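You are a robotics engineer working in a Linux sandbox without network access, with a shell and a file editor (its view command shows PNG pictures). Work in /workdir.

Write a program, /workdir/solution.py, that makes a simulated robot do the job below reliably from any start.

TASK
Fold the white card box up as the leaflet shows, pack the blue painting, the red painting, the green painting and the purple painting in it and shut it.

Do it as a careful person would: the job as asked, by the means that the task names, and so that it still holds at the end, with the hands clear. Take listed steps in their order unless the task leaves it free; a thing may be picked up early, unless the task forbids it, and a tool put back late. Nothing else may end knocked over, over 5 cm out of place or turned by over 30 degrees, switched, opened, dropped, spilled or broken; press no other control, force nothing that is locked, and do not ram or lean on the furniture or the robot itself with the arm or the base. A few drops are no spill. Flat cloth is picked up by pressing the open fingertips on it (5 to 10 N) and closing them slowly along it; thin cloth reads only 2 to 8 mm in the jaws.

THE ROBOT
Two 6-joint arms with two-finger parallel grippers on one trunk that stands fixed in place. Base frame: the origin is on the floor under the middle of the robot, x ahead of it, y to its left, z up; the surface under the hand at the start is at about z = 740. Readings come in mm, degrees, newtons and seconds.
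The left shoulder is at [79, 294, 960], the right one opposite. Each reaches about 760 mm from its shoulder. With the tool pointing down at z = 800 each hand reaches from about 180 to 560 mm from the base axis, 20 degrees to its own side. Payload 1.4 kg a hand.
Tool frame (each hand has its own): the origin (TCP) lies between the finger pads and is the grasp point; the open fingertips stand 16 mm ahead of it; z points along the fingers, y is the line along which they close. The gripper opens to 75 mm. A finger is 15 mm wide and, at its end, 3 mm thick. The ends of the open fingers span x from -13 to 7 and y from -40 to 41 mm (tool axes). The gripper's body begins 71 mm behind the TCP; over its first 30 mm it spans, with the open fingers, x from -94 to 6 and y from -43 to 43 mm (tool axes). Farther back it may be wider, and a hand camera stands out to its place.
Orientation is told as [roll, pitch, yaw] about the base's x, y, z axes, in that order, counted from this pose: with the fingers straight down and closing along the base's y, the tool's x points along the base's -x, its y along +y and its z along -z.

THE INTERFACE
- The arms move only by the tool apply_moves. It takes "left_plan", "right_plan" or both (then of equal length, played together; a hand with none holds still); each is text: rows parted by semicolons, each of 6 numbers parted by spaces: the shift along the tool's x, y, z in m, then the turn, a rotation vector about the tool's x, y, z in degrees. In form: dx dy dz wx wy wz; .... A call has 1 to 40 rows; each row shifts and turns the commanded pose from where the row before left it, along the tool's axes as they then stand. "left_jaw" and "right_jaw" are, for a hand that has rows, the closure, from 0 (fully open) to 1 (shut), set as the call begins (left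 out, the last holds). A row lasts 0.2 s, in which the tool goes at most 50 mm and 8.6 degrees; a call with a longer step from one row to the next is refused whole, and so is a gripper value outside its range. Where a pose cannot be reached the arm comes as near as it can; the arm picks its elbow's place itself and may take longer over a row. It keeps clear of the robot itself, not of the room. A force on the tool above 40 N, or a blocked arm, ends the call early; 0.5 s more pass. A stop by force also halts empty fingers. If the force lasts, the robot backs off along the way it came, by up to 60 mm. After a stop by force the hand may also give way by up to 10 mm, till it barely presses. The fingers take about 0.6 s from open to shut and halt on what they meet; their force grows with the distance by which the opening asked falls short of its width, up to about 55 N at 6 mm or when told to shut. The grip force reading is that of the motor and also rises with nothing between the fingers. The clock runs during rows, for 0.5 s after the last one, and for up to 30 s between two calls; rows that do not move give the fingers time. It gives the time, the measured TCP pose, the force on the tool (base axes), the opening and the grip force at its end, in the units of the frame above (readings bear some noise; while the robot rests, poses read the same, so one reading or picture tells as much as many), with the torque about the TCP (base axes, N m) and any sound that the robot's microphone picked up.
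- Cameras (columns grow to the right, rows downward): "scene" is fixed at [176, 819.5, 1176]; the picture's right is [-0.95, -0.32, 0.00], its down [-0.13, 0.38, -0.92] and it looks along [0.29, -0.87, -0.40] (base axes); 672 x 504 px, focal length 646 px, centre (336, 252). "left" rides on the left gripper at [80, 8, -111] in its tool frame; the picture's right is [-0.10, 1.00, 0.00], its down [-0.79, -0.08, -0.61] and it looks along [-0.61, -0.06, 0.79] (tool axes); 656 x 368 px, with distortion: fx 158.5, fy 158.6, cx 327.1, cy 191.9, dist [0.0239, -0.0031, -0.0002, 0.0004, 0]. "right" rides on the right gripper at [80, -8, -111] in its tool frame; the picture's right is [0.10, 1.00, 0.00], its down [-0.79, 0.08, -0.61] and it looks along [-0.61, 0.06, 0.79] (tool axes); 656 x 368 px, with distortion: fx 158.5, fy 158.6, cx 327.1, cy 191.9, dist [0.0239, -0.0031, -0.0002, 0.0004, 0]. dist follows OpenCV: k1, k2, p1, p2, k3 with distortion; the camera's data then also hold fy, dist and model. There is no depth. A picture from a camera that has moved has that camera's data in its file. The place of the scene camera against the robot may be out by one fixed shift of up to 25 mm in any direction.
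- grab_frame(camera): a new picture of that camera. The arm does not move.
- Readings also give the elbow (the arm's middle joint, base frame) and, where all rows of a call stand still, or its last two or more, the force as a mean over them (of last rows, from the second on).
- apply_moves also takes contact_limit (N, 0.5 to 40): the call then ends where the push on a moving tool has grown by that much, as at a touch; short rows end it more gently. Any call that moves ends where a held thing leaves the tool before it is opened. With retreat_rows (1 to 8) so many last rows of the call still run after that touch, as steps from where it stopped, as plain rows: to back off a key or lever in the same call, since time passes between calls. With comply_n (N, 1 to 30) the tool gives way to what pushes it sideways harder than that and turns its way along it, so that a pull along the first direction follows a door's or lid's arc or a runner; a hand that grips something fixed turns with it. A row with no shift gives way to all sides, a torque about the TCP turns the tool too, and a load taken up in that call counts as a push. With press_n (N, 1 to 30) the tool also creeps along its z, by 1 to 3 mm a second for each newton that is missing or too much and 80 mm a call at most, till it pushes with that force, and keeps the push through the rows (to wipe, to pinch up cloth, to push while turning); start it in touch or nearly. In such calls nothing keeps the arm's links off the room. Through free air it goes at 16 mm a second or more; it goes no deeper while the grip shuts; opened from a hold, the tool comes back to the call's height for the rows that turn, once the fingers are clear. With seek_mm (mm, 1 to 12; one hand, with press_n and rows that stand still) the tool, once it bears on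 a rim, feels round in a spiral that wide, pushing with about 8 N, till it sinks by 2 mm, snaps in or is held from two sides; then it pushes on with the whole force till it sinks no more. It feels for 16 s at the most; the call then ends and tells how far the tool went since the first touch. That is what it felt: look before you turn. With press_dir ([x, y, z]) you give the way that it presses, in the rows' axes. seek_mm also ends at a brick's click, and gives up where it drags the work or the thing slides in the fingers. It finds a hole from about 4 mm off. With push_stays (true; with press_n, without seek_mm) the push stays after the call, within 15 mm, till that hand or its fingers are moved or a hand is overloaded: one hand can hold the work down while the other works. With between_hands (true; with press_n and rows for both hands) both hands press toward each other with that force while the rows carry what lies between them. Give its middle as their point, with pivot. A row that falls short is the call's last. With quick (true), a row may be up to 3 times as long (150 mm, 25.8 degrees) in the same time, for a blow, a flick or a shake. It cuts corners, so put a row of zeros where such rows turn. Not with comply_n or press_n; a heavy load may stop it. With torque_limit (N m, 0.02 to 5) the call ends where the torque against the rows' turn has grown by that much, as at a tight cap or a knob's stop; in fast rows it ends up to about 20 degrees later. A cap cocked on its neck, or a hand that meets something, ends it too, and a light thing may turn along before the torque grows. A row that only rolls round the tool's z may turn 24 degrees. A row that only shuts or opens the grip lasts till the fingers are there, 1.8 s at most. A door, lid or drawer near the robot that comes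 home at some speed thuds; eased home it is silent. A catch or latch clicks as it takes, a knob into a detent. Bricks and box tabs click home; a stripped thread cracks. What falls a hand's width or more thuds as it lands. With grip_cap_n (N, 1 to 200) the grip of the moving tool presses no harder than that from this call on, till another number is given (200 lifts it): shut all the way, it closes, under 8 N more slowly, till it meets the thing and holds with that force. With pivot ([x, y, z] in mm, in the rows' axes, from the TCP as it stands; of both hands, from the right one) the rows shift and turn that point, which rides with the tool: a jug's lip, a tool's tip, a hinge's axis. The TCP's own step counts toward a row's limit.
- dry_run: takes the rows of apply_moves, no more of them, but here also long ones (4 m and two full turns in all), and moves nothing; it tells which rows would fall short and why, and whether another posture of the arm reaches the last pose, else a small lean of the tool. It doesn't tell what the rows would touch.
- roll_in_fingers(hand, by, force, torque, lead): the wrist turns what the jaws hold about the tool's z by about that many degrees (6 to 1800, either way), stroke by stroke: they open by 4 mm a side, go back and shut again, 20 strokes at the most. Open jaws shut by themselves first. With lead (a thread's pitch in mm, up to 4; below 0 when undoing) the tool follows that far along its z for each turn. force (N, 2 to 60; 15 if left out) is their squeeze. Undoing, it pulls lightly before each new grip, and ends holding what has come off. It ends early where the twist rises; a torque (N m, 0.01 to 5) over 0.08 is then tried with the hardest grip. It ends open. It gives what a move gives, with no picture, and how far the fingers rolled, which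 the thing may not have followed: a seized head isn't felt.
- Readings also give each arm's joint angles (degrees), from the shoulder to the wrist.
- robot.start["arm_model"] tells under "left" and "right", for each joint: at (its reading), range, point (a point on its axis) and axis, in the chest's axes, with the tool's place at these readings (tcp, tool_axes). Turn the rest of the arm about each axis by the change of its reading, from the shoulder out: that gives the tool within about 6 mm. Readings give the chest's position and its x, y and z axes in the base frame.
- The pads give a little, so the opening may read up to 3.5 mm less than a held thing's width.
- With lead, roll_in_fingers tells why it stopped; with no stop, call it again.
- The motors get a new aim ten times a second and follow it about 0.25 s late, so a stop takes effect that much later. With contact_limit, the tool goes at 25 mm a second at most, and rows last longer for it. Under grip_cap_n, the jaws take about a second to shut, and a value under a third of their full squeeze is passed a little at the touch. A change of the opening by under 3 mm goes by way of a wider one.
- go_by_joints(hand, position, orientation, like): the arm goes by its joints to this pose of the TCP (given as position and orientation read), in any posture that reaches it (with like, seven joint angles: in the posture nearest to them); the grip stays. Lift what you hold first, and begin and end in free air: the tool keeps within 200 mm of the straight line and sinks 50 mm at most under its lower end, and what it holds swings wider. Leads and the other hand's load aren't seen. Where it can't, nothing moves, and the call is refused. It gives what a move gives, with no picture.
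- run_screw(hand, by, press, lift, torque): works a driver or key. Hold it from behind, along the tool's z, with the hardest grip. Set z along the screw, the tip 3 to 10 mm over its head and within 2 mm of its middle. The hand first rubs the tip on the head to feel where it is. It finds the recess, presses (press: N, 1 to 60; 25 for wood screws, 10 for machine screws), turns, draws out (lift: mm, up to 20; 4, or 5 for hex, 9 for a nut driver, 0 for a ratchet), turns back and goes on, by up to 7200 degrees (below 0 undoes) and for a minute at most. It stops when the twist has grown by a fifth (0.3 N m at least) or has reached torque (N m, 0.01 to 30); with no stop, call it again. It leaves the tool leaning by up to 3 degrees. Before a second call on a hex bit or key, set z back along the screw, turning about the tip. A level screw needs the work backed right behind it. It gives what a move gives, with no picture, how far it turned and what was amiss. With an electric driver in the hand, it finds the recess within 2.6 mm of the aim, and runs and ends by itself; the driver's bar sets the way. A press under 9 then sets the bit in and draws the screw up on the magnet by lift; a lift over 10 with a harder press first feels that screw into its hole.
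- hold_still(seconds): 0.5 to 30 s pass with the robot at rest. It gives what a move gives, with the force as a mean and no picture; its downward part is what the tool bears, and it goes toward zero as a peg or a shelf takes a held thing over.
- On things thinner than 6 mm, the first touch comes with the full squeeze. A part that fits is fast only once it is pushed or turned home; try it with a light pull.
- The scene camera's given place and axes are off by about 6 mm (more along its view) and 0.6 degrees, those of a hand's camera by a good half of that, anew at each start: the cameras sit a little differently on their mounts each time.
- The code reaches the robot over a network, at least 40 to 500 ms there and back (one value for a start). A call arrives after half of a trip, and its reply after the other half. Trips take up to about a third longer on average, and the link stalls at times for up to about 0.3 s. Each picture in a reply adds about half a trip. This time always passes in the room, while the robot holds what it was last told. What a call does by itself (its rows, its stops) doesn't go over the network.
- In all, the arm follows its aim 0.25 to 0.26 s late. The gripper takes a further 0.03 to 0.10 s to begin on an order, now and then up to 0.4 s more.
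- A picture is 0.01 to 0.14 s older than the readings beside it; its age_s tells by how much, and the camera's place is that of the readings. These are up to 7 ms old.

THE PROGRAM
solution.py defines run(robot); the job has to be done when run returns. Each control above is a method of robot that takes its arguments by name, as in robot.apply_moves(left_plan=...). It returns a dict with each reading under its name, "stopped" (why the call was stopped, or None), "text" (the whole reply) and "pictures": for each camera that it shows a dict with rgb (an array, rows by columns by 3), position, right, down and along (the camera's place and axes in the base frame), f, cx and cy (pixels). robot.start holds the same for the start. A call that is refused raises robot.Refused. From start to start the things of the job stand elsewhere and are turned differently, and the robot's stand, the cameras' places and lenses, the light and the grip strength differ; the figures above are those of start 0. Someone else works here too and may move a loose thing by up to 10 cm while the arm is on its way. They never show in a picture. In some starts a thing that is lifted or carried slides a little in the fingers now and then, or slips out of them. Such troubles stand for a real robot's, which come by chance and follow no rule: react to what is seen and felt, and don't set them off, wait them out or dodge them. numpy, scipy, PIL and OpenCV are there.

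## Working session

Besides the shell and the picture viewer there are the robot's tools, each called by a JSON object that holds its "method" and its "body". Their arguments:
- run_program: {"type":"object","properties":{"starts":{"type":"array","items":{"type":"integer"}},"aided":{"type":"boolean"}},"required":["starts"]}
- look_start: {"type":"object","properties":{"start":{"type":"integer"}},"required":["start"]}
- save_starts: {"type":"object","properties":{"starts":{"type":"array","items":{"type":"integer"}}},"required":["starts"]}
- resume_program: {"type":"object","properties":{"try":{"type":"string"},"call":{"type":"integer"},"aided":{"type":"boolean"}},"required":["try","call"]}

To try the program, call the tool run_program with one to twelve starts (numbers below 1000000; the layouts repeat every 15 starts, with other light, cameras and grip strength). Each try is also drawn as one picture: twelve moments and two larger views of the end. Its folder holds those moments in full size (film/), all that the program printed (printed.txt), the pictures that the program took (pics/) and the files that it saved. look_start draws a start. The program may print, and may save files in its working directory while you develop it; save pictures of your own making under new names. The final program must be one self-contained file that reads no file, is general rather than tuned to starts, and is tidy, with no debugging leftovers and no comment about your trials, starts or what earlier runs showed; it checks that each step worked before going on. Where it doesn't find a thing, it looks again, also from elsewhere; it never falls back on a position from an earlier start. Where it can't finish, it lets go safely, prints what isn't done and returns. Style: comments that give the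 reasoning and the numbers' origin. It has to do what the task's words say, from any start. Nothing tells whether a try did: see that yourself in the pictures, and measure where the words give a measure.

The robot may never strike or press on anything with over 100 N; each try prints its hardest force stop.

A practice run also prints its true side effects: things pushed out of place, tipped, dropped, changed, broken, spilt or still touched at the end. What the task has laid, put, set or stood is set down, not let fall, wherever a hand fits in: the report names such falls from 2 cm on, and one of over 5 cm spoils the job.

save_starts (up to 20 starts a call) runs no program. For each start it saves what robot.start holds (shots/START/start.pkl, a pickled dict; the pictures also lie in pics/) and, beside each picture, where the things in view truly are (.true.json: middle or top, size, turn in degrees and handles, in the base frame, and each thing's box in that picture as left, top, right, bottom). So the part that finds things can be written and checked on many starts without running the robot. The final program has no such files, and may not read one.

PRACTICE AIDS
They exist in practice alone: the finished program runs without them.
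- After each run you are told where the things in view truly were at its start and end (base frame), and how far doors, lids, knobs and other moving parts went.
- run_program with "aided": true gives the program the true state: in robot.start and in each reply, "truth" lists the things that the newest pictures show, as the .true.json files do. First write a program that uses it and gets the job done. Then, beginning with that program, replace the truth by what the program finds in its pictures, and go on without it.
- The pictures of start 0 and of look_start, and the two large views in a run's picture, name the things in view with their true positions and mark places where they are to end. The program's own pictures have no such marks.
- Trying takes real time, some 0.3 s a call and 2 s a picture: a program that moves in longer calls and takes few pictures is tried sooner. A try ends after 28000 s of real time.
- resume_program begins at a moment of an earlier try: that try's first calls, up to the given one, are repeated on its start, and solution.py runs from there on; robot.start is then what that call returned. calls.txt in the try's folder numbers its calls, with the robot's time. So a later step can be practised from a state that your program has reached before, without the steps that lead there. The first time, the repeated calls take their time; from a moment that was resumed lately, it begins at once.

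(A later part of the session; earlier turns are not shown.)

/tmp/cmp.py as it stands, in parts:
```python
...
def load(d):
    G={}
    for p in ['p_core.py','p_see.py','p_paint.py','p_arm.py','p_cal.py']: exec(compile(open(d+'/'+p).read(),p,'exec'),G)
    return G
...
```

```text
truly, at the end (base frame, mm): white card box middle [410.0, -45.0, 741.0], turned -2.0 degrees; yellow divider middle [373.0, -525.0, 785.0], turned -90.0 degrees; red divider middle [415.0, -525.0, 785.0], turned -90.0 degrees; blue divider middle [455.0, -525.0, 785.0], turned -90.0 degrees; divider rack middle [456.0, -525.0, 751.0], turned -90.0 degrees; red divider middle [497.0, -525.0, 785.0], turned -90.0 degrees; gold roller middle [376.0, 629.0, 761.0], turned 37.0 degrees; yellow divider middle [539.0, -525.0, 785.0], turned -90.0 degrees; white card box left front ear middle [343.0, -108.0, 763.0], turned to 89.5 degrees (shut 90.0, open 0.0); white card box wall top middle [408.0, -111.0, 784.0], turned to 91.6 degrees (shut 90.0, open 0.0); white card box front wall middle [408.0, -114.0, 763.0], turned to 89.3 degrees (shut 90.0, open 0.0); white card box inner wall middle [408.0, -107.0, 763.0], turned to 88.0 degrees (shut 90.0, open 0.0); silver roller middle [441.0, 640.0, 761.0], turned 8.0 degrees; roller rest middle [446.0, 640.0, 746.0], turned -90.0 degrees; hand wheel middle [514.0, 640.0, 769.0], turned 180.0 degrees; white card box left side middle [318.0, -42.0, 763.0], turned to 89.7 degrees (shut 90.0, open 0.0)
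truly, parts that move: white card box left front ear turns from 90 (shut) to 0 (open) degrees: -0 at the start, -28.4 to 162.8 on the way, 89.5 at the end; white card box inner wall turns from 90 (shut) to 0 (open) degrees: 0 at the start, -0.5 to 109.4 on the way, 88 at the end; white card box wall top turns from 90 (shut) to 0 (open) degrees: -0 at the start, -0.9 to 99 on the way, 91.6 at the end; white card box front wall turns from 90 (shut) to 0 (open) degrees: -0 at the start, -2.7 to 91 on the way, 89.3 at the end; white card box right side turns from 90 (shut) to 0 (open) degrees: 0 at the start, -0.1 to 151.8 on the way, 89.2 at the end; white card box right front ear turns from 90 (shut) to 0 (open) degrees: -0 at the start, -46.3 to 163.2 on the way, 89.5 at the end; white card box left side turns from 90 (shut) to 0 (open) degrees: 0 at the start, 0 to 147 on the way, 89.7 at the end; white card box right back ear turns from 90 (shut) to 0 (open) degrees: 0 at the start, -46.3 to 165.8 on the way, 89.4 at the end
The box is folded, packed and shut.

start 110: the program ran to its end; ended at 1286 s after 697 calls; force stops 1, the hardest at 40 N; side effects: none; picture: runs/088_start110/film.png
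truly, at the start (base frame, mm): white card box middle [501.0, 82.0, 741.0], turned 108.0 degrees; blue painting middle [330.0, 240.0, 748.0], turned 169.0 degrees; white card box inside top [500.0, 82.0, 743.0], turned 108.0 degrees; red painting middle [273.0, -139.0, 748.0], turned 142.0 degrees; green painting middle [559.0, 318.0, 748.0], turned 19.0 degrees; purple painting middle [463.0, -183.0, 748.0], turned -85.0 degrees; white card box right back ear middle [381.0, 163.0, 741.0], turned to 0.0 degrees (shut 90.0, open 0.0); white card box right lid wing middle [299.0, 126.0, 741.0], turned to 0.0 degrees (shut 90.0, open 0.0); white card box right side middle [467.0, 190.0, 741.0], turned to 0.0 degrees (shut 90.0, open 0.0); white card box back wall middle [415.0, 55.0, 741.0], turned to -0.0 degrees (shut 90.0, open 0.0); white card box lid middle [333.0, 29.0, 741.0], turned to 0.0 degrees (shut 90.0, open 0.0); white card box lid flap middle [256.0, 4.0, 741.0], turned to 0.0 degrees (shut 90.0, open 0.0); white card box left lid wing middle [362.0, -70.0, 741.0], turned to 0.0 degrees (shut 90.0, open 0.0); white card box right front ear middle [556.0, 218.0, 741.0], turned to -0.0 degrees (shut 90.0, open 0.0); white card box left back ear middle [449.0, -53.0, 741.0], turned to 0.0 degrees (shut 90.0, open 0.0); white card box front wall middle [588.0, 110.0, 741.0], turned to -0.0 degrees (shut 90.0, open 0.0)
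truly, at the end (base frame, mm): white card box middle [410.0, -39.0, 741.0], turned -1.0 degrees; white card box inside top [410.0, -37.0, 743.0], turned -1.0 degrees; yellow divider middle [323.0, -525.0, 785.0], turned -90.0 degrees; red divider middle [365.0, -525.0, 785.0], turned -90.0 degrees; blue divider middle [405.0, -525.0, 785.0], turned -90.0 degrees; red divider middle [447.0, -525.0, 785.0], turned -90.0 degrees; divider rack middle [406.0, -525.0, 751.0], turned -90.0 degrees; yellow divider middle [489.0, -525.0, 785.0], turned -90.0 degrees; gold roller middle [326.0, 629.0, 761.0], turned 37.0 degrees; silver roller middle [391.0, 640.0, 761.0], turned 8.0 degrees; white card box left front ear middle [345.0, -104.0, 763.0], turned to 89.5 degrees (shut 90.0, open 0.0); white card box wall top middle [409.0, -105.0, 785.0], turned to 86.2 degrees (shut 90.0, open 0.0); roller rest middle [396.0, 640.0, 746.0], turned -90.0 degrees; white card box front wall middle [409.0, -108.0, 763.0], turned to 89.3 degrees (shut 90.0, open 0.0); white card box inner wall middle [409.0, -101.0, 764.0], turned to 93.1 degrees (shut 90.0, open 0.0); hand wheel middle [464.0, 640.0, 769.0], turned 180.0 degrees
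truly, parts that move: white card box right back ear turns from 90 (shut) to 0 (open) degrees: 0 at the start, -70 to 165.8 on the way, 89.6 at the end; white card box right lid wing turns from 90 (shut) to 0 (open) degrees: 0 at the start, -0.1 to 172 on the way, 95 at the end; white card box right side turns from 90 (shut) to 0 (open) degrees: 0 at the start, -0.1 to 158.7 on the way, 88.8 at the end; white card box back wall turns from 90 (shut) to 0 (open) degrees: -0 at the start, -1.9 to 90.6 on the way, 89.3 at the end; white card box lid turns from 90 (shut) to 0 (open) degrees: 0 at the start, -0.9 to 93.7 on the way, 93.7 at the end; white card box lid flap turns from 90 (shut) to 0 (open) degrees: 0 at the start, -0.1 to 108.8 on the way, 86.1 at the end; white card box left lid wing turns from 90 (shut) to 0 (open) degrees: 0 at the start, -0.1 to 172 on the way, 96.6 at the end; white card box right front ear turns from 90 (shut) to 0 (open) degrees: -0 at the start, -70 to 162.6 on the way, 89.5 at the end
Trying again, as stopped in row 4 (right hand): the force on the tool passed its limit at 40 N (the readings are from after the stop); the commanded pose is now the measured one.
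The box is folded, packed and shut.

start 111: the program ran to its end; ended at 1360 s after 713 calls; force stops 0; side effects: none; picture: runs/088_start111/film.png
truly, at the start (base frame, mm): white card box middle [467.0, -80.0, 741.0], turned -57.0 degrees; blue painting middle [434.0, 198.0, 748.0], turned 174.0 degrees; white card box inside top [468.0, -79.0, 743.0], turned -57.0 degrees; red painting middle [338.0, -288.0, 748.0], turned 157.0 degrees; green painting middle [305.0, 204.0, 748.0], turned -74.0 degrees; purple painting middle [558.0, -308.0, 748.0], turned 132.0 degrees; white card box inner wall middle [349.0, -155.0, 741.0], turned to 0.0 degrees (shut 90.0, open 0.0); white card box right front ear middle [449.0, -225.0, 741.0], turned to -0.0 degrees (shut 90.0, open 0.0); white card box wall top middle [369.0, -142.0, 741.0], turned to -0.0 degrees (shut 90.0, open 0.0); white card box front wall middle [390.0, -129.0, 741.0], turned to -0.0 degrees (shut 90.0, open 0.0); white card box right side middle [528.0, -175.0, 741.0], turned to 0.0 degrees (shut 90.0, open 0.0); white card box left front ear middle [327.0, -35.0, 741.0], turned to -0.0 degrees (shut 90.0, open 0.0); white card box left side middle [406.0, 15.0, 741.0], turned to 0.0 degrees (shut 90.0, open 0.0); white card box right back ear middle [603.0, -126.0, 741.0], turned to 0.0 degrees (shut 90.0, open 0.0); white card box back wall middle [543.0, -31.0, 741.0], turned to -0.0 degrees (shut 90.0, open 0.0); white card box left back ear middle [482.0, 64.0, 741.0], turned to 0.0 degrees (shut 90.0, open 0.0)
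truly, at the end (base frame, mm): white card box middle [403.0, -40.0, 741.0], turned -1.0 degrees; white card box inside top [403.0, -38.0, 743.0], turned -1.0 degrees; gold roller middle [376.0, 479.0, 761.0], turned 37.0 degrees; silver roller middle [441.0, 490.0, 761.0], turned 8.0 degrees; roller rest middle [446.0, 490.0, 746.0], turned -90.0 degrees; hand wheel middle [514.0, 490.0, 769.0], turned 180.0 degrees; white card box left front ear middle [337.0, -105.0, 763.0], turned to 89.5 degrees (shut 90.0, open 0.0); white card box wall top middle [402.0, -106.0, 785.0], turned to 90.1 degrees (shut 90.0, open 0.0); white card box front wall middle [402.0, -109.0, 763.0], turned to 89.3 degrees (shut 90.0, open 0.0); white card box inner wall middle [402.0, -102.0, 763.0], turned to 89.0 degrees (shut 90.0, open 0.0); yellow divider middle [373.0, -675.0, 785.0], turned -90.0 degrees; red divider middle [415.0, -675.0, 785.0], turned -90.0 degrees; blue divider middle [455.0, -675.0, 785.0], turned -90.0 degrees; white card box left side middle [311.0, -38.0, 763.0], turned to 89.5 degrees (shut 90.0, open 0.0); white card box left lid wing middle [318.0, -35.0, 765.0], turned to 96.9 degrees (shut 90.0, open 0.0); white card box lid middle [403.0, -34.0, 781.0], turned to 94.0 degrees (shut 90.0, open 0.0)
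truly, parts that move: white card box inner wall turns from 90 (shut) to 0 (open) degrees: 0 at the start, -0.5 to 110 on the way, 89 at the end; white card box right front ear turns from 90 (shut) to 0 (open) degrees: -0 at the start, -42.9 to 162.9 on the way, 89.5 at the end; white card box wall top turns from 90 (shut) to 0 (open) degrees: -0 at the start, -1 to 98.5 on the way, 90.1 at the end; white card box front wall turns from 90 (shut) to 0 (open) degrees: -0 at the start, -2.4 to 90.6 on the way, 89.3 at the end; white card box right side turns from 90 (shut) to 0 (open) degrees: 0 at the start, 0 to 150.9 on the way, 89.1 at the end; white card box left front ear turns from 90 (shut) to 0 (open) degrees: -0 at the start, -47.9 to 163.3 on the way, 89.5 at the end; white card box left side turns from 90 (shut) to 0 (open) degrees: 0 at the start, 0 to 152.3 on the way, 89.5 at the end; white card box right back ear turns from 90 (shut) to 0 (open) degrees: 0 at the start, -42.9 to 165.5 on the way, 89.5 at the end
Trying again, as the purple painting is not in the fingers.
The box is folded, packed and shut.

start 112: the program ran to its end; ended at 1496 s after 697 calls; force stops 1, the hardest at 40 N; side effects: none; picture: runs/088_start112/film.png
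truly, at the start (base frame, mm): white card box middle [393.0, 11.0, 741.0], turned -110.0 degrees; blue painting middle [491.0, 309.0, 748.0], turned -37.0 degrees; white card box inside top [395.0, 11.0, 743.0], turned -110.0 degrees; red painting middle [422.0, -237.0, 748.0], turned 59.0 degrees; green painting middle [634.0, 142.0, 748.0], turned -37.0 degrees; purple painting middle [321.0, -185.0, 748.0], turned 87.0 degrees; white card box right side middle [355.0, -95.0, 741.0], turned to 0.0 degrees (shut 90.0, open 0.0); white card box right back ear middle [439.0, -126.0, 741.0], turned to 0.0 degrees (shut 90.0, open 0.0); white card box right front ear middle [268.0, -63.0, 741.0], turned to -0.0 degrees (shut 90.0, open 0.0); white card box left front ear middle [345.0, 149.0, 741.0], turned to -0.0 degrees (shut 90.0, open 0.0); white card box wall top middle [285.0, 51.0, 741.0], turned to -0.0 degrees (shut 90.0, open 0.0); white card box inner wall middle [262.0, 60.0, 741.0], turned to -0.0 degrees (shut 90.0, open 0.0); white card box front wall middle [308.0, 43.0, 741.0], turned to -0.0 degrees (shut 90.0, open 0.0); white card box right lid wing middle [526.0, -147.0, 741.0], turned to 0.0 degrees (shut 90.0, open 0.0); white card box left side middle [432.0, 118.0, 741.0], turned to 0.0 degrees (shut 90.0, open 0.0); white card box back wall middle [479.0, -20.0, 741.0], turned to -0.0 degrees (shut 90.0, open 0.0)
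truly, at the end (base frame, mm): white card box middle [418.0, -44.0, 741.0], turned -1.0 degrees; yellow divider middle [373.0, -575.0, 785.0], turned -90.0 degrees; red divider middle [415.0, -575.0, 785.0], turned -90.0 degrees; gold roller middle [376.0, 579.0, 761.0], turned 37.0 degrees; blue divider middle [455.0, -575.0, 785.0], turned -90.0 degrees; divider rack middle [456.0, -575.0, 751.0], turned -90.0 degrees; silver roller middle [441.0, 590.0, 761.0], turned 8.0 degrees; red divider middle [497.0, -575.0, 785.0], turned -90.0 degrees; roller rest middle [446.0, 590.0, 746.0], turned -90.0 degrees; white card box left front ear middle [353.0, -108.0, 763.0], turned to 89.5 degrees (shut 90.0, open 0.0); white card box wall top middle [417.0, -110.0, 785.0], turned to 85.5 degrees (shut 90.0, open 0.0); white card box front wall middle [417.0, -113.0, 763.0], turned to 89.3 degrees (shut 90.0, open 0.0); yellow divider middle [539.0, -575.0, 785.0], turned -90.0 degrees; white card box inner wall middle [417.0, -106.0, 764.0], turned to 93.5 degrees (shut 90.0, open 0.0); hand wheel middle [514.0, 590.0, 769.0], turned 180.0 degrees; white card box left side middle [327.0, -42.0, 763.0], turned to 89.7 degrees (shut 90.0, open 0.0)
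truly, parts that move: white card box right side turns from 90 (shut) to 0 (open) degrees: 0 at the start, -0.1 to 148.6 on the way, 88.7 at the end; white card box right back ear turns from 90 (shut) to 0 (open) degrees: 0 at the start, -34.8 to 166.4 on the way, 89.5 at the end; white card box right front ear turns from 90 (shut) to 0 (open) degrees: -0 at the start, -34.8 to 162.8 on the way, 89.5 at the end; white card box left front ear turns from 90 (shut) to 0 (open) degrees: -0 at the start, -28.4 to 162.5 on the way, 89.5 at the end; white card box wall top turns from 90 (shut) to 0 (open) degrees: -0 at the start, -0.3 to 98 on the way, 85.5 at the end; white card box inner wall turns from 90 (shut) to 0 (open) degrees: -0 at the start, -0 to 109.7 on the way, 93.5 at the end; white card box front wall turns from 90 (shut) to 0 (open) degrees: -0 at the start, -1.8 to 91 on the way, 89.3 at the end; white card box right lid wing turns from 90 (shut) to 0 (open) degrees: 0 at the start, -0.1 to 172 on the way, 97.3 at the end
Trying again, as stopped in row 5 (right hand): the force on the tool passed its limit at 40 N (the readings are from after the stop); the commanded pose is now the measured one.
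The box is folded, packed and shut.
```

```bash
cd /workdir; cp solution.py solution_final_88.py; cat /tmp/ends.py; cat /tmp/inside.py; python3 /tmp/ends.py 088; cp /tmp/a.png /tmp/ends88.png; python3 /tmp/inside.py 088; cp /tmp/a.png /tmp/inside88.png
```

```text
import glob, sys
from PIL import Image, ImageDraw
run=sys.argv[1]
ds=sorted(glob.glob(f'/workdir/runs/{run}_start*'), key=lambda d:int(d.split('start')[-1]))
W,H=400,300
S=Image.new('RGB',(W*4,H*3))
for i,d in enumerate(ds):
    f=sorted(glob.glob(d+'/film/*.png'))[-1]
    im=Image.open(f).convert('RGB')
    w,h=im.size
    im=im.crop((int(w*.38),int(h*.33),int(w*.88),int(h*.83))).resize((W,H),Image.LANCZOS)
    ImageDraw.Draw(im).text((4,4),d.split('_')[-1],fill=(255,255,0))
    S.paste(im,(i%4*W,i//4*H))
S.save('/tmp/a.png')
import glob, sys, json
import numpy as np
from PIL import Image, ImageDraw
run=sys.argv[1]
ds=sorted(glob.glob(f'/workdir/runs/{run}_start*'), key=lambda d:int(d.split('start')[-1]))
W,H=260,200
S=Image.new('RGB',(W*6,H*6))
def crop(f,p):
    j=json.load(open(f.replace('.png','.json')))
    d=np.array(p)-j['position']
    u=j['cx']+j['f']*d@np.array(j['right'])/(d@np.array(j['along'])); v=j['cy']+j['f']*d@np.array(j['down'])/(d@np.array(j['along']))
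    return Image.open(f).convert('RGB').crop((int(u-91),int(v-70),int(u+91),int(v+70))).resize((W,H),Image.LANCZOS)
for i,d in enumerate(ds):
    fs=sorted(glob.glob(d+'/pics/*.png'), key=lambda f:int(f.split('/')[-1].split('_')[0]))
    for k,f in enumerate((fs[-6],fs[-3],fs[-1])):
        im=crop(f,[408,-42,770])
        ImageDraw.Draw(im).text((4,4),d.split('_')[-1]+' '+f.split('/')[-1],fill=(255,255,0))
        S.paste(im,((i%2*3+k)*W,i//2*H))
S.save('/tmp/a.png')
```

View /tmp/ends88.png

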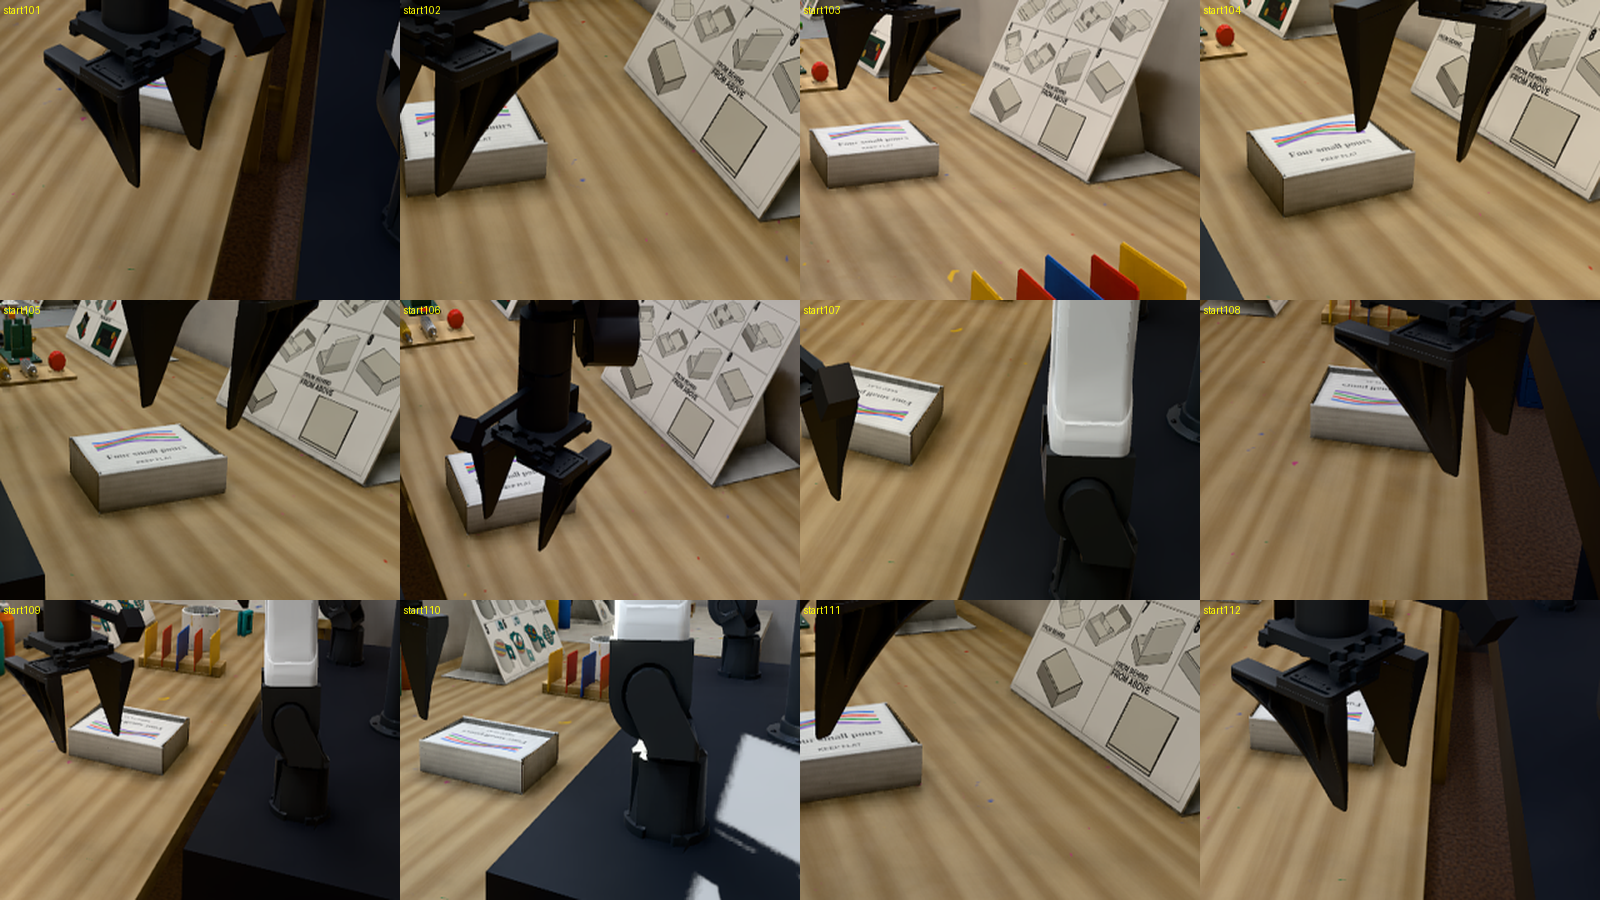

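View /tmp/inside88.png

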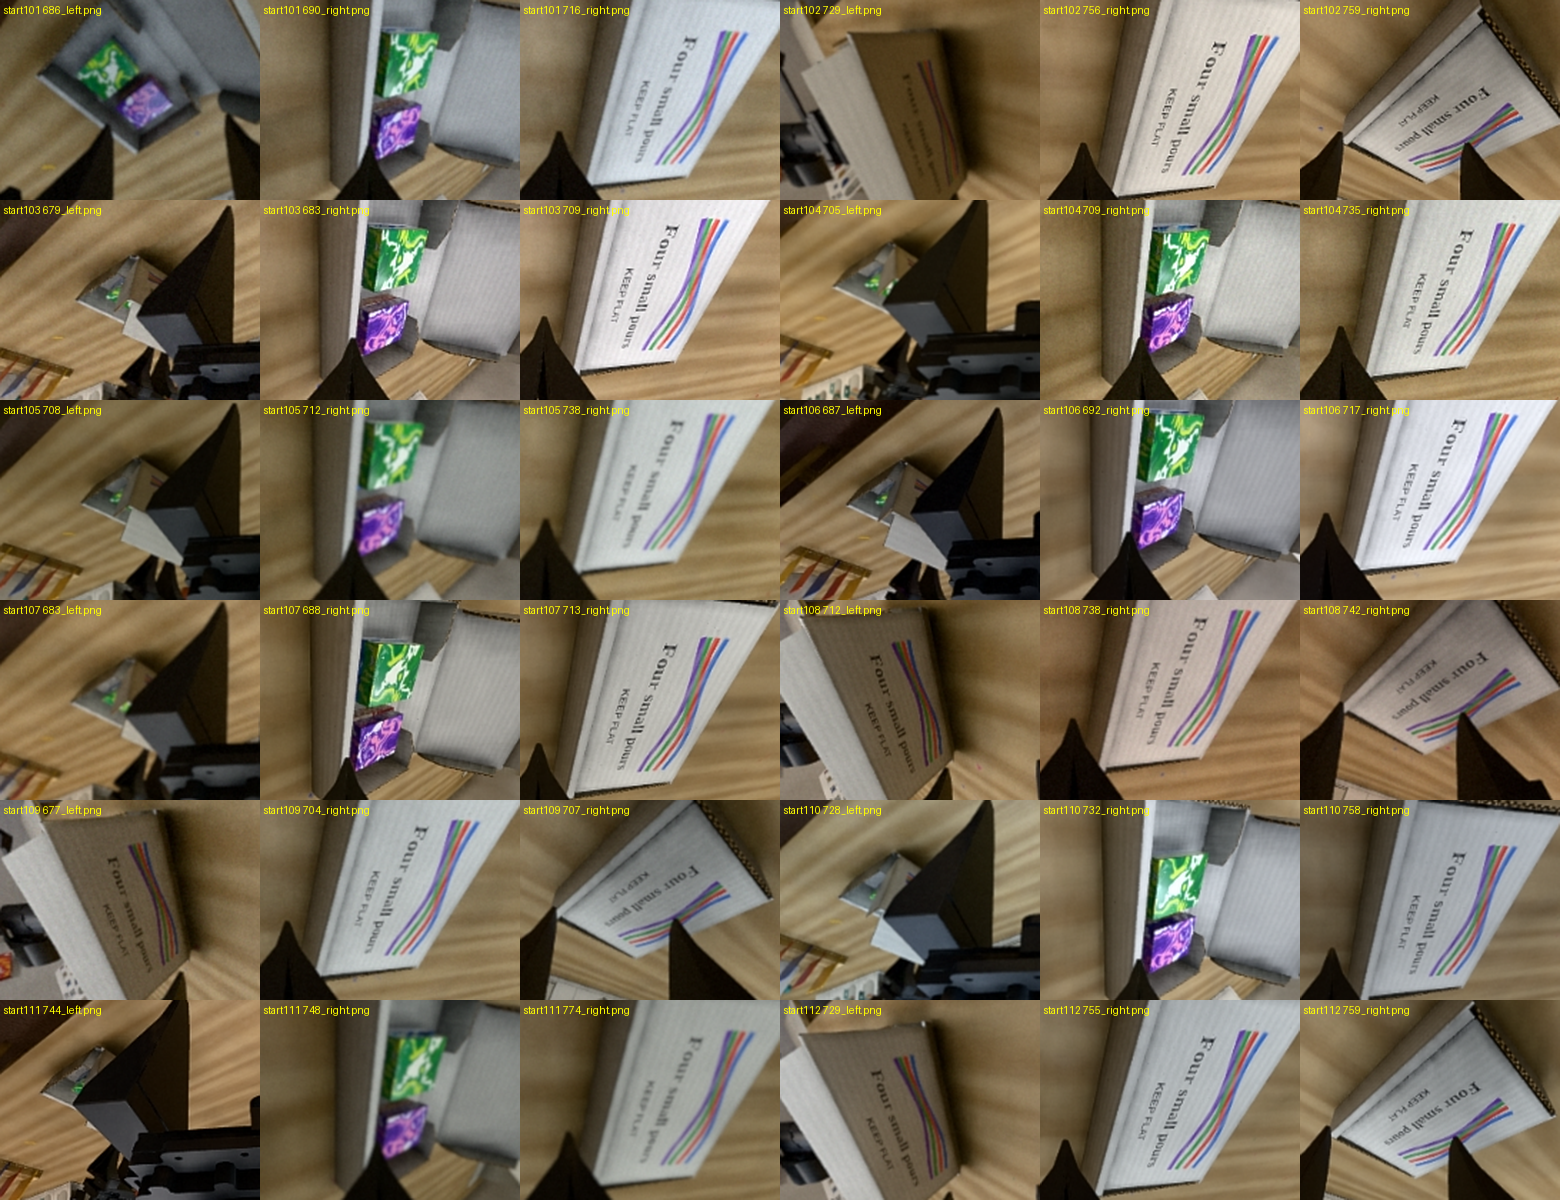

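```bash
cd /workdir; cat > /tmp/inside2.py <<'E'
import glob, sys, json
import numpy as np
from PIL import Image, ImageDraw
run=sys.argv[1]; starts=sys.argv[2:]
W,H=260,200
S=Image.new('RGB',(W*6,H*len(starts)))
def crop(f,p):
    j=json.load(open(f.replace('.png','.json')))
    d=np.array(p)-j['position']
    u=j['cx']+j['f']*d@np.array(j['right'])/(d@np.array(j['along'])); v=j['cy']+j['f']*d@np.array(j['down'])/(d@np.array(j['along']))
    return Image.open(f).convert('RGB').crop((int(u-91),int(v-70),int(u+91),int(v+70))).resize((W,H),Image.LANCZOS)
for i,s in enumerate(starts):
    d=f'/workdir/runs/{run}_start{s}'
    fs=sorted(glob.glob(d+'/pics/*.png'), key=lambda f:int(f.split('/')[-1].split('_')[0]))
    for k,f in enumerate(fs[-10:-4]):
        im=crop(f,[408,-42,770])
        ImageDraw.Draw(im).text((4,4),s+' '+f.split('/')[-1],fill=(255,255,0))
        S.paste(im,(k*W,i*H))
S.save('/tmp/a.png')
E
python3 /tmp/inside2.py 088 102 108 109 112; for s in 104 105 110 111 112; do echo $s; grep -v "apply_moves$\|grab_frame$" runs/088_start$s/calls.txt | head; done; cat /tmp/cam.py
```

```text
104
350 673.9 s go_by_joints
351 674.7 s go_by_joints
508 959.9 s go_by_joints
509 960.7 s go_by_joints
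105
62 103.3 s go_by_joints
63 104.2 s go_by_joints
377 716.4 s go_by_joints
378 717.2 s go_by_joints
110
383 726.0 s go_by_joints
384 726.7 s go_by_joints
459 844.2 s go_by_joints
460 844.9 s go_by_joints
111
395 752.0 s go_by_joints
396 752.8 s go_by_joints
112
144 276.6 s go_by_joints
145 277.6 s go_by_joints
import sys,glob,json,numpy as np
d=sys.argv[1]; a,b=int(sys.argv[2]),int(sys.argv[3])
for f in sorted(glob.glob('/workdir/runs/%s/pics/*.json'%d),key=lambda f:int(f.split('/')[-1].split('_')[0])):
    n=int(f.split('/')[-1].split('_')[0])
    if a<=n<=b and 'true' not in f:
        j=json.load(open(f)); R=np.array([j['right'],j['down'],j['along']]).T
        s=1 if 'left' in f else -1
        C=np.array([[-0.10*s,1,0],[-0.79,-0.08*s,-0.61],[-0.61,-0.06*s,0.79]]).T
        T=R@np.linalg.inv(C); p=np.array(j['position'])-T@[80,8*s,-111]+16*T[:,2]
        print(f.split('/')[-1][:-5],np.round(p),'z',np.round(T[:,2],2),'x',np.round(T[:,0],2))
```

View /tmp/a.png

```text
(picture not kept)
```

```bash
cd /workdir; sed -n 1,228p dev/p_fold.py
```

```text
# ---------------------------------------------------------------------------------------------------------- working the card

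# The hinge, in a crease's frame.
HINGE = CARD / 2 * Z
# A fingertip is 12 mm wide and 3 mm thick.
TIP_HALF = 6.0


def unit(deg):
    """A direction in a crease's frame: 0 points out along the flat panel, 90 up, and 180 in over the crease."""
    return np.array([np.cos(np.radians(deg)), 0.0, np.sin(np.radians(deg))])


def facing_hand(frame):
    """The hand on whose side a crease's panel lies."""
    return 'left' if frame[1, 0] > 0 else 'right'


class Station:
    """A hand at work across a crease, with places and forces given in the crease's frame.

    The fingers close across the crease. `flip` is the hand's way round, and `pitch` leans it along the crease, which puts one
    corner of each fingertip lowest. `finger` picks the outer fingertip (1), the inner one (-1) or the point between them (0).
    """

    def __init__(self, arm, frame, gap, flip, pitch=0.0):
        self.arm, self.hand, self.frame, self.gap, self.flip, self.pitch = arm, arm.hand, frame, gap, flip, pitch

    def offset(self, finger):
        return np.array([TIP_HALF * np.clip(self.pitch / 5, -1, 1), (1 if self.flip else -1) * finger * self.gap / 2, 0])

    def pose(self, p, lean=0.0, finger=1):
        """The hand's pose with that fingertip at p and the fingers pointing inward by `lean`."""
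        R = rot(Y, lean) @ rot(Z, 90 + 180 * self.flip) @ rot(Y, -self.pitch) @ DOWN
        return self.frame @ tf(R, p - R @ self.offset(finger))

    def at(self, p, lean=0.0, push=(0, 0, 0), finger=1):
        """The waypoint at which that fingertip also exerts a push."""
        T, force = self.pose(p, lean, finger), self.frame[:3, :3] @ push
        return T, np.r_[force, np.cross(ap(self.frame, p) - T[:3, 3], force)]

    def tip(self, finger=1):
        """Where that fingertip is."""
        return ap(inv(self.frame) @ self.arm.pose, self.offset(finger))

    def on_wall(self):
        """The pose for gripping an upright wall low down, with the fingers along it: it stands about 4 degrees short."""
        return self.pose([2, 0, 19.3], 4, 0)


def station(arm, frame, gap, places):
    """The way round, and the least pitch, at which the arm reaches all these (place, lean) or (place, lean, finger)."""
    def merit(s):
        room = min(arm.room(s.pose(*place)) for place in places)
        return min(room, 10) - 0.1 * abs(s.pitch) + 0.01 * min(room, 40)
    return max((Station(arm, frame, gap, flip, pitch) for flip in (False, True) for pitch in range(-10, 36, 5)), key=merit)


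class Folder(Bench):
    """The ways in which the two hands fold panels and move the box.

    A crease is elastic up to about 14 degrees and yields at some 200 N mm. It springs back to about 0.6 of the angle that it was
    bent to, less 8 degrees, so a wall must be pressed nearly flat to stay upright. No fingertip gets under a panel that lies
    flat, so the panel is first cracked: it is held down while the rest of the box is tilted up, which leaves its edge a few
    millimetres off the bench. The box is light, so one hand holds it down while the other works.
    """

    def stance(self, hand, poses, busy, force, coming):
        """The best of these poses for a pressing hand, while the other hand goes through the waypoints `busy`.

        What counts is the least room to the other arm, the stand, the joints' ends and the standing panels, and then how upright
        the hand is. The controller judges by the commanded poses, which lie beyond the true ones by the push, so both count.
        """
        arm, worker, panels = self.rig[hand], self.rig[other(hand)], self.standing(coming)
        busy = [(worker.joints(T)[0], push) for T, push in map(waypoint, busy)]
        busy = [q for q, _ in busy] + [q + worker.effort(q, push) / STIFFNESS for q, push in busy if push.any()]
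        busy = np.vstack([balls(worker.hand, q) for q in busy])
        radii = BALLS[:, 4:] + np.resize(BALLS[:, 4], len(busy))

        def merit(T):
            q, room = arm.joints(T)
            if room < 3:
                return room - 100
            told = q + arm.effort(q, np.r_[-force * Z, 0, 0, 0]) / STIFFNESS
            raised, spare = arm.joints(shifted(T, 70 * Z))
            gaps = [(cdist(balls(hand, j), busy) - radii).min() for j in (q, told, raised)]
            gaps += [trunk_room(hand, told), trunk_room(hand, raised), 2 * hand_room(T, 0, panels) - 7]
            room = min(room, spare, inverse(hand, forward(hand, told)[0])[1])
            return min(*gaps, 3 * room, 25 + 100 * (arm.hardest(T) / force - 1), 45) - 10 * T[2, 2]

        def polished(T):
            # Leant by more than 30 degrees, the fingers would slide on the card.
            for step in (10, 10, 5, 5, 2.5):
                turned = [nudge(T, np.r_[step * way, 0, 0, 0]) for way in (X, -X, Y, -Y, Z, -Z)]
                T = max([T] + [G for G in turned if G[2, 2] < -0.85], key=merit)
            return T
        T = max(map(polished, sorted(poses, key=merit)[-4:]), key=merit)
        return shifted(T, Z * (TIP_HALF * abs(T[2, 0]) + 3 * abs(T[2, 1])))

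    def begin(self, s, path, spots, force=20.0, coming=()):
        """Brings a hand to the start of its path, and presses the other one's shut fingers on one of the spots.

        The joints' friction may add 15 N to the reading, so 20 N is the most that stays clear of the stop at 40 N.
        """
        holder = other(s.hand)
        tilts = [np.eye(3)] + [rot(rot(Z, way + yaw_of(self.B)) @ X, lean) for way in range(0, 360, 45) for lean in (15, 28)]
        turns = [rot(Z, heading(self.B[:3, 3] - arm_base(holder)) + turn) @ DOWN for turn in range(-90, 91, 30)]
        poses = (tf(tilt @ turn, ap(self.B, [*spot, CARD])) for spot in spots for turn in turns for tilt in tilts)
        T = self.stance(holder, poses, path, force, coming)
        self.approach({s.hand: path[0], holder: shifted(T, 60 * Z)}, {s.hand: s.gap, holder: 0})
        down, force = np.r_[-Z, 0, 0, 0], min(force, self.rig[holder].hardest(T))
        self.rig.move({holder: [shifted(T, 20 * Z), shifted(T, 3 * Z)]}, mm=9)
        self.rig.move({holder: [(T, 2 * down), (T, force * down)]}, mm=3)
        self.held = (holder, T, force * down)

    def work(self, s, path, gap=None, **options):
        """Moves a hand while the holding one leans against half of its sideways push; the bench's friction takes the rest."""
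        path = path if isinstance(path, list) else [path]
        (holder, T, push), jaws = self.held, None if gap is None else {s.hand: gap}
        self.rig.press({s.hand: path, holder: [(T, push - np.r_[w[1][:2] / 2, 0, 0, 0, 0]) for w in path]}, jaws, **options)

    def sweep(self, s, place, need, start, end):
        """Pushes a panel round its crease, aiming a short stride ahead of the fingertip and as hard as it takes.

        For the angle a, place(a) gives the tip's place and the hand's lean, and need(a) the expected force. What the tip stays
        short by is added to the push, at the arm's stiffness (N/mm, sideways and upright). Returns the angle reached.
        """
        a, extra, stalls = start, np.zeros(3), 0
        while a < end - 5 and stalls < 4:
            aim = min(end, a + np.interp(a, [10, 70], [13, 20]))
            p, lean = place(aim)
            T, push = s.at(p, lean, need((a + aim) / 2) + extra)
            self.work(s, (T, s.arm.bearable(s.arm.joints(T)[0], push, stuck=True)), mm=5, deg=4, rest=1)
            tip = s.tip()
            reached = max((b for b in np.arange(start, aim + 40) if (tip - place(b)[0]) @ need(b) >= 0), default=start)
            extra = (0.5 if reached > a + 8 else 0.9) * extra + [0.14, 0, 0.3] * (p - tip) + (reached <= a + 2) * unit(a + 90)
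            a, stalls = (reached, 0) if reached > a + 2 else (a, stalls + 1)
        return a

    def crack(self, name, opposite, edge, width, along):
        """Cracks a panel `edge` wide by lifting the edge of the opposite one, whose crease lies `width` away.

        On so long a lever the crease takes about 1 N, which a fingertip bears by friction (0.4) if it is pressed against the
        cut edge with 8 N; much more would buckle the card. The lean keeps the other finger off the card.
        """
        frame, reach, lean, squeeze, top = self.crease(opposite, along), edge + width, 8, 8.0, 33.0
        s = station(self.rig[facing_hand(frame)], frame, 45, [((edge + 10, 0, 0), lean), (reach * unit(top) - width * X, lean)])

        def arc(a, force=squeeze, out=0.0):
            return s.at((reach + out) * unit(a) - width * X, lean, min(a / 15, 1) * 250 / reach * unit(a + 90) - force * unit(a))
        self.begin(s, [s.pose([edge + 9, 0, 50], lean), arc(0), arc(top)], self.spots(frame, [-width - 0.4 * edge], [0]), 16)
        # The tip is set on the bench beside the card and slid up to it, so that the edge meets the pad and not the very end.
        self.rig.move({s.hand: [s.at([edge + 9, 0, z], lean) for z in (20, 5)]}, mm=9)
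        self.rig.move({s.hand: s.at([edge + 9, 0, 0], lean, -2.5 * Z)}, mm=3)
        self.work(s, s.at([edge, 0, 0], lean, -4 * Z - 4 * X), mm=3, rest=1)
        self.work(s, s.at([edge, 0, 0], lean, -4 * Z - squeeze * X), mm=3)
        reached = 0.0
        for share, pace in ((0.06, 3), (0.3, 7), (0.52, 8), (0.75, 8), (1, 8)):
            self.work(s, arc(share * top), mm=pace)
            x, _, z = s.tip() + width * X
            # Once the edge has slipped off, the squeeze swings the soft arm inward.
            if np.hypot(x, z) < reach - 18:
                self.work(s, s.at((x - width, 0, z + 15), lean))
                break
            reached = heading((x, z))
        else:
            self.work(s, [arc(0.7 * top), arc(0.4 * top), arc(0.35 * top, 0, 3), arc(0.35 * top, 0, 16)])
        self.let_go()
        if reached < 22:
            raise Trouble('the card slipped off the fingertip')
        self.angles[name] = 6.0
        self.cracked.add(name)

    def fold(self, name, edge, strength, end, spots, along=0.0, firm=0.0, upright=5.0):
        """Scoops up a cracked panel `edge` wide, lets it spring back, takes it again near its edge and presses it over to `end`.

        `strength` is the force near the edge that bends the crease, and `firm` what is added for the last 18 degrees, where the
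        card's thickness resists. The scooping fingers end `upright` degrees from plumb.
        """
        frame, first = self.crease(name, along), self.angles[name]

        def ramp(a):
            """The panel's edge rides up the finger's pad. The tip stays low, so that it cannot slip over the edge."""
            pad, below = np.clip(a + 3, 58, 90 - upright), np.interp(a, [5, 22, 55], [3, 4.5, edge - 15])
            return HINGE - CARD / 2 * unit(a + 90) + edge * unit(a) - below * unit(max(pad, a)), 90 - pad

        def wedge(a):
            """The push while scooping is mostly level, and so greater than the strength at first."""
            return np.interp(a, [35, 60], [1.8, 1.1]) * strength * unit(np.interp(a, [15, 35, 84], [152, 166, 176]))

        def place(a):
            """The tip lies on the panel's outer face, about 10 mm from its edge."""
            r = edge - np.interp(a, [100, 130], [11, 9])
            return HINGE - CARD / 2 * unit(a + 90) + r * unit(a), np.interp(a, [95, 140], [22, 31])

        def need(a):
            """The push grows as the crease is bent from its rest; a full push in free air would swing the tip over the edge."""
            bent = np.clip((a - first) / (0.67 * first + 13), 0.1, 1)
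            return (bent * strength + np.interp(a, [end - 18, end], [0, firm])) * unit(np.interp(a, [55, 180], [150, 260]))

        def clear_of(a):
            return s.at(place(a)[0] + [10, 0, 40], 22)
        s = station(self.rig[facing_hand(frame)], frame, 30, [((edge + 9, 0, 0), 32), ramp(84), place(end)])
        above = s.pose([edge + 9, 0, 50], 32) if first < 40 else s.pose(place(first)[0] + [14, 0, 40], 22)
        pressing = [s.at(*ramp(84), wedge(84)), s.at(*place(90), need(90)), s.at(*place(end), need(end))]
        self.begin(s, [above, *pressing, clear_of(0.45 * end)], spots)
        self.expect(**{name: first})
        if first < 40:
            self.rig.move({s.hand: [s.at([edge + 9, 0, z], 32) for z in (20, 5)]}, mm=9)
            self.rig.move({s.hand: s.at([edge + 9, 0, 0.5], 32, -3 * Z)}, mm=3)
            self.work(s, s.at([edge - 3, 0, 0.5], 32, -(strength + 2) * X - 3 * Z), mm=3.5, rest=1)
            reached = self.sweep(s, ramp, wedge, 8, 86)
            if reached < 45:
                raise Trouble('the fingertip did not get under the card')
            first = 0.6 * reached - 6
            self.work(s, [s.at(*ramp(reached - 20), 0.3 * wedge(reached)), s.at(*ramp(first))], mm=6)
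        self.work(s, s.at(place(first)[0] + 12 * X - 2 * Z, 22), mm=8)
        reached = self.sweep(s, place, need, first, end)
        if reached > 160:
            self.work(s, s.at(*place(end), need(end)), rest=1)
        self.angles[name] = 0.6 * reached - 7
        # The finger goes back the way it came, to beyond the panel's rest: pushing a crease back would undo its set.
        back = [s.at(*place(a), need(a) * max(0, 3 - k) / 6) for k, a in enumerate(np.arange(reached - 18, 0.45 * reached, -18))]
        self.work(s, back + [s.at(place(0.45 * reached)[0], 22), clear_of(0.45 * reached)], mm=7)
        self.let_go()
```

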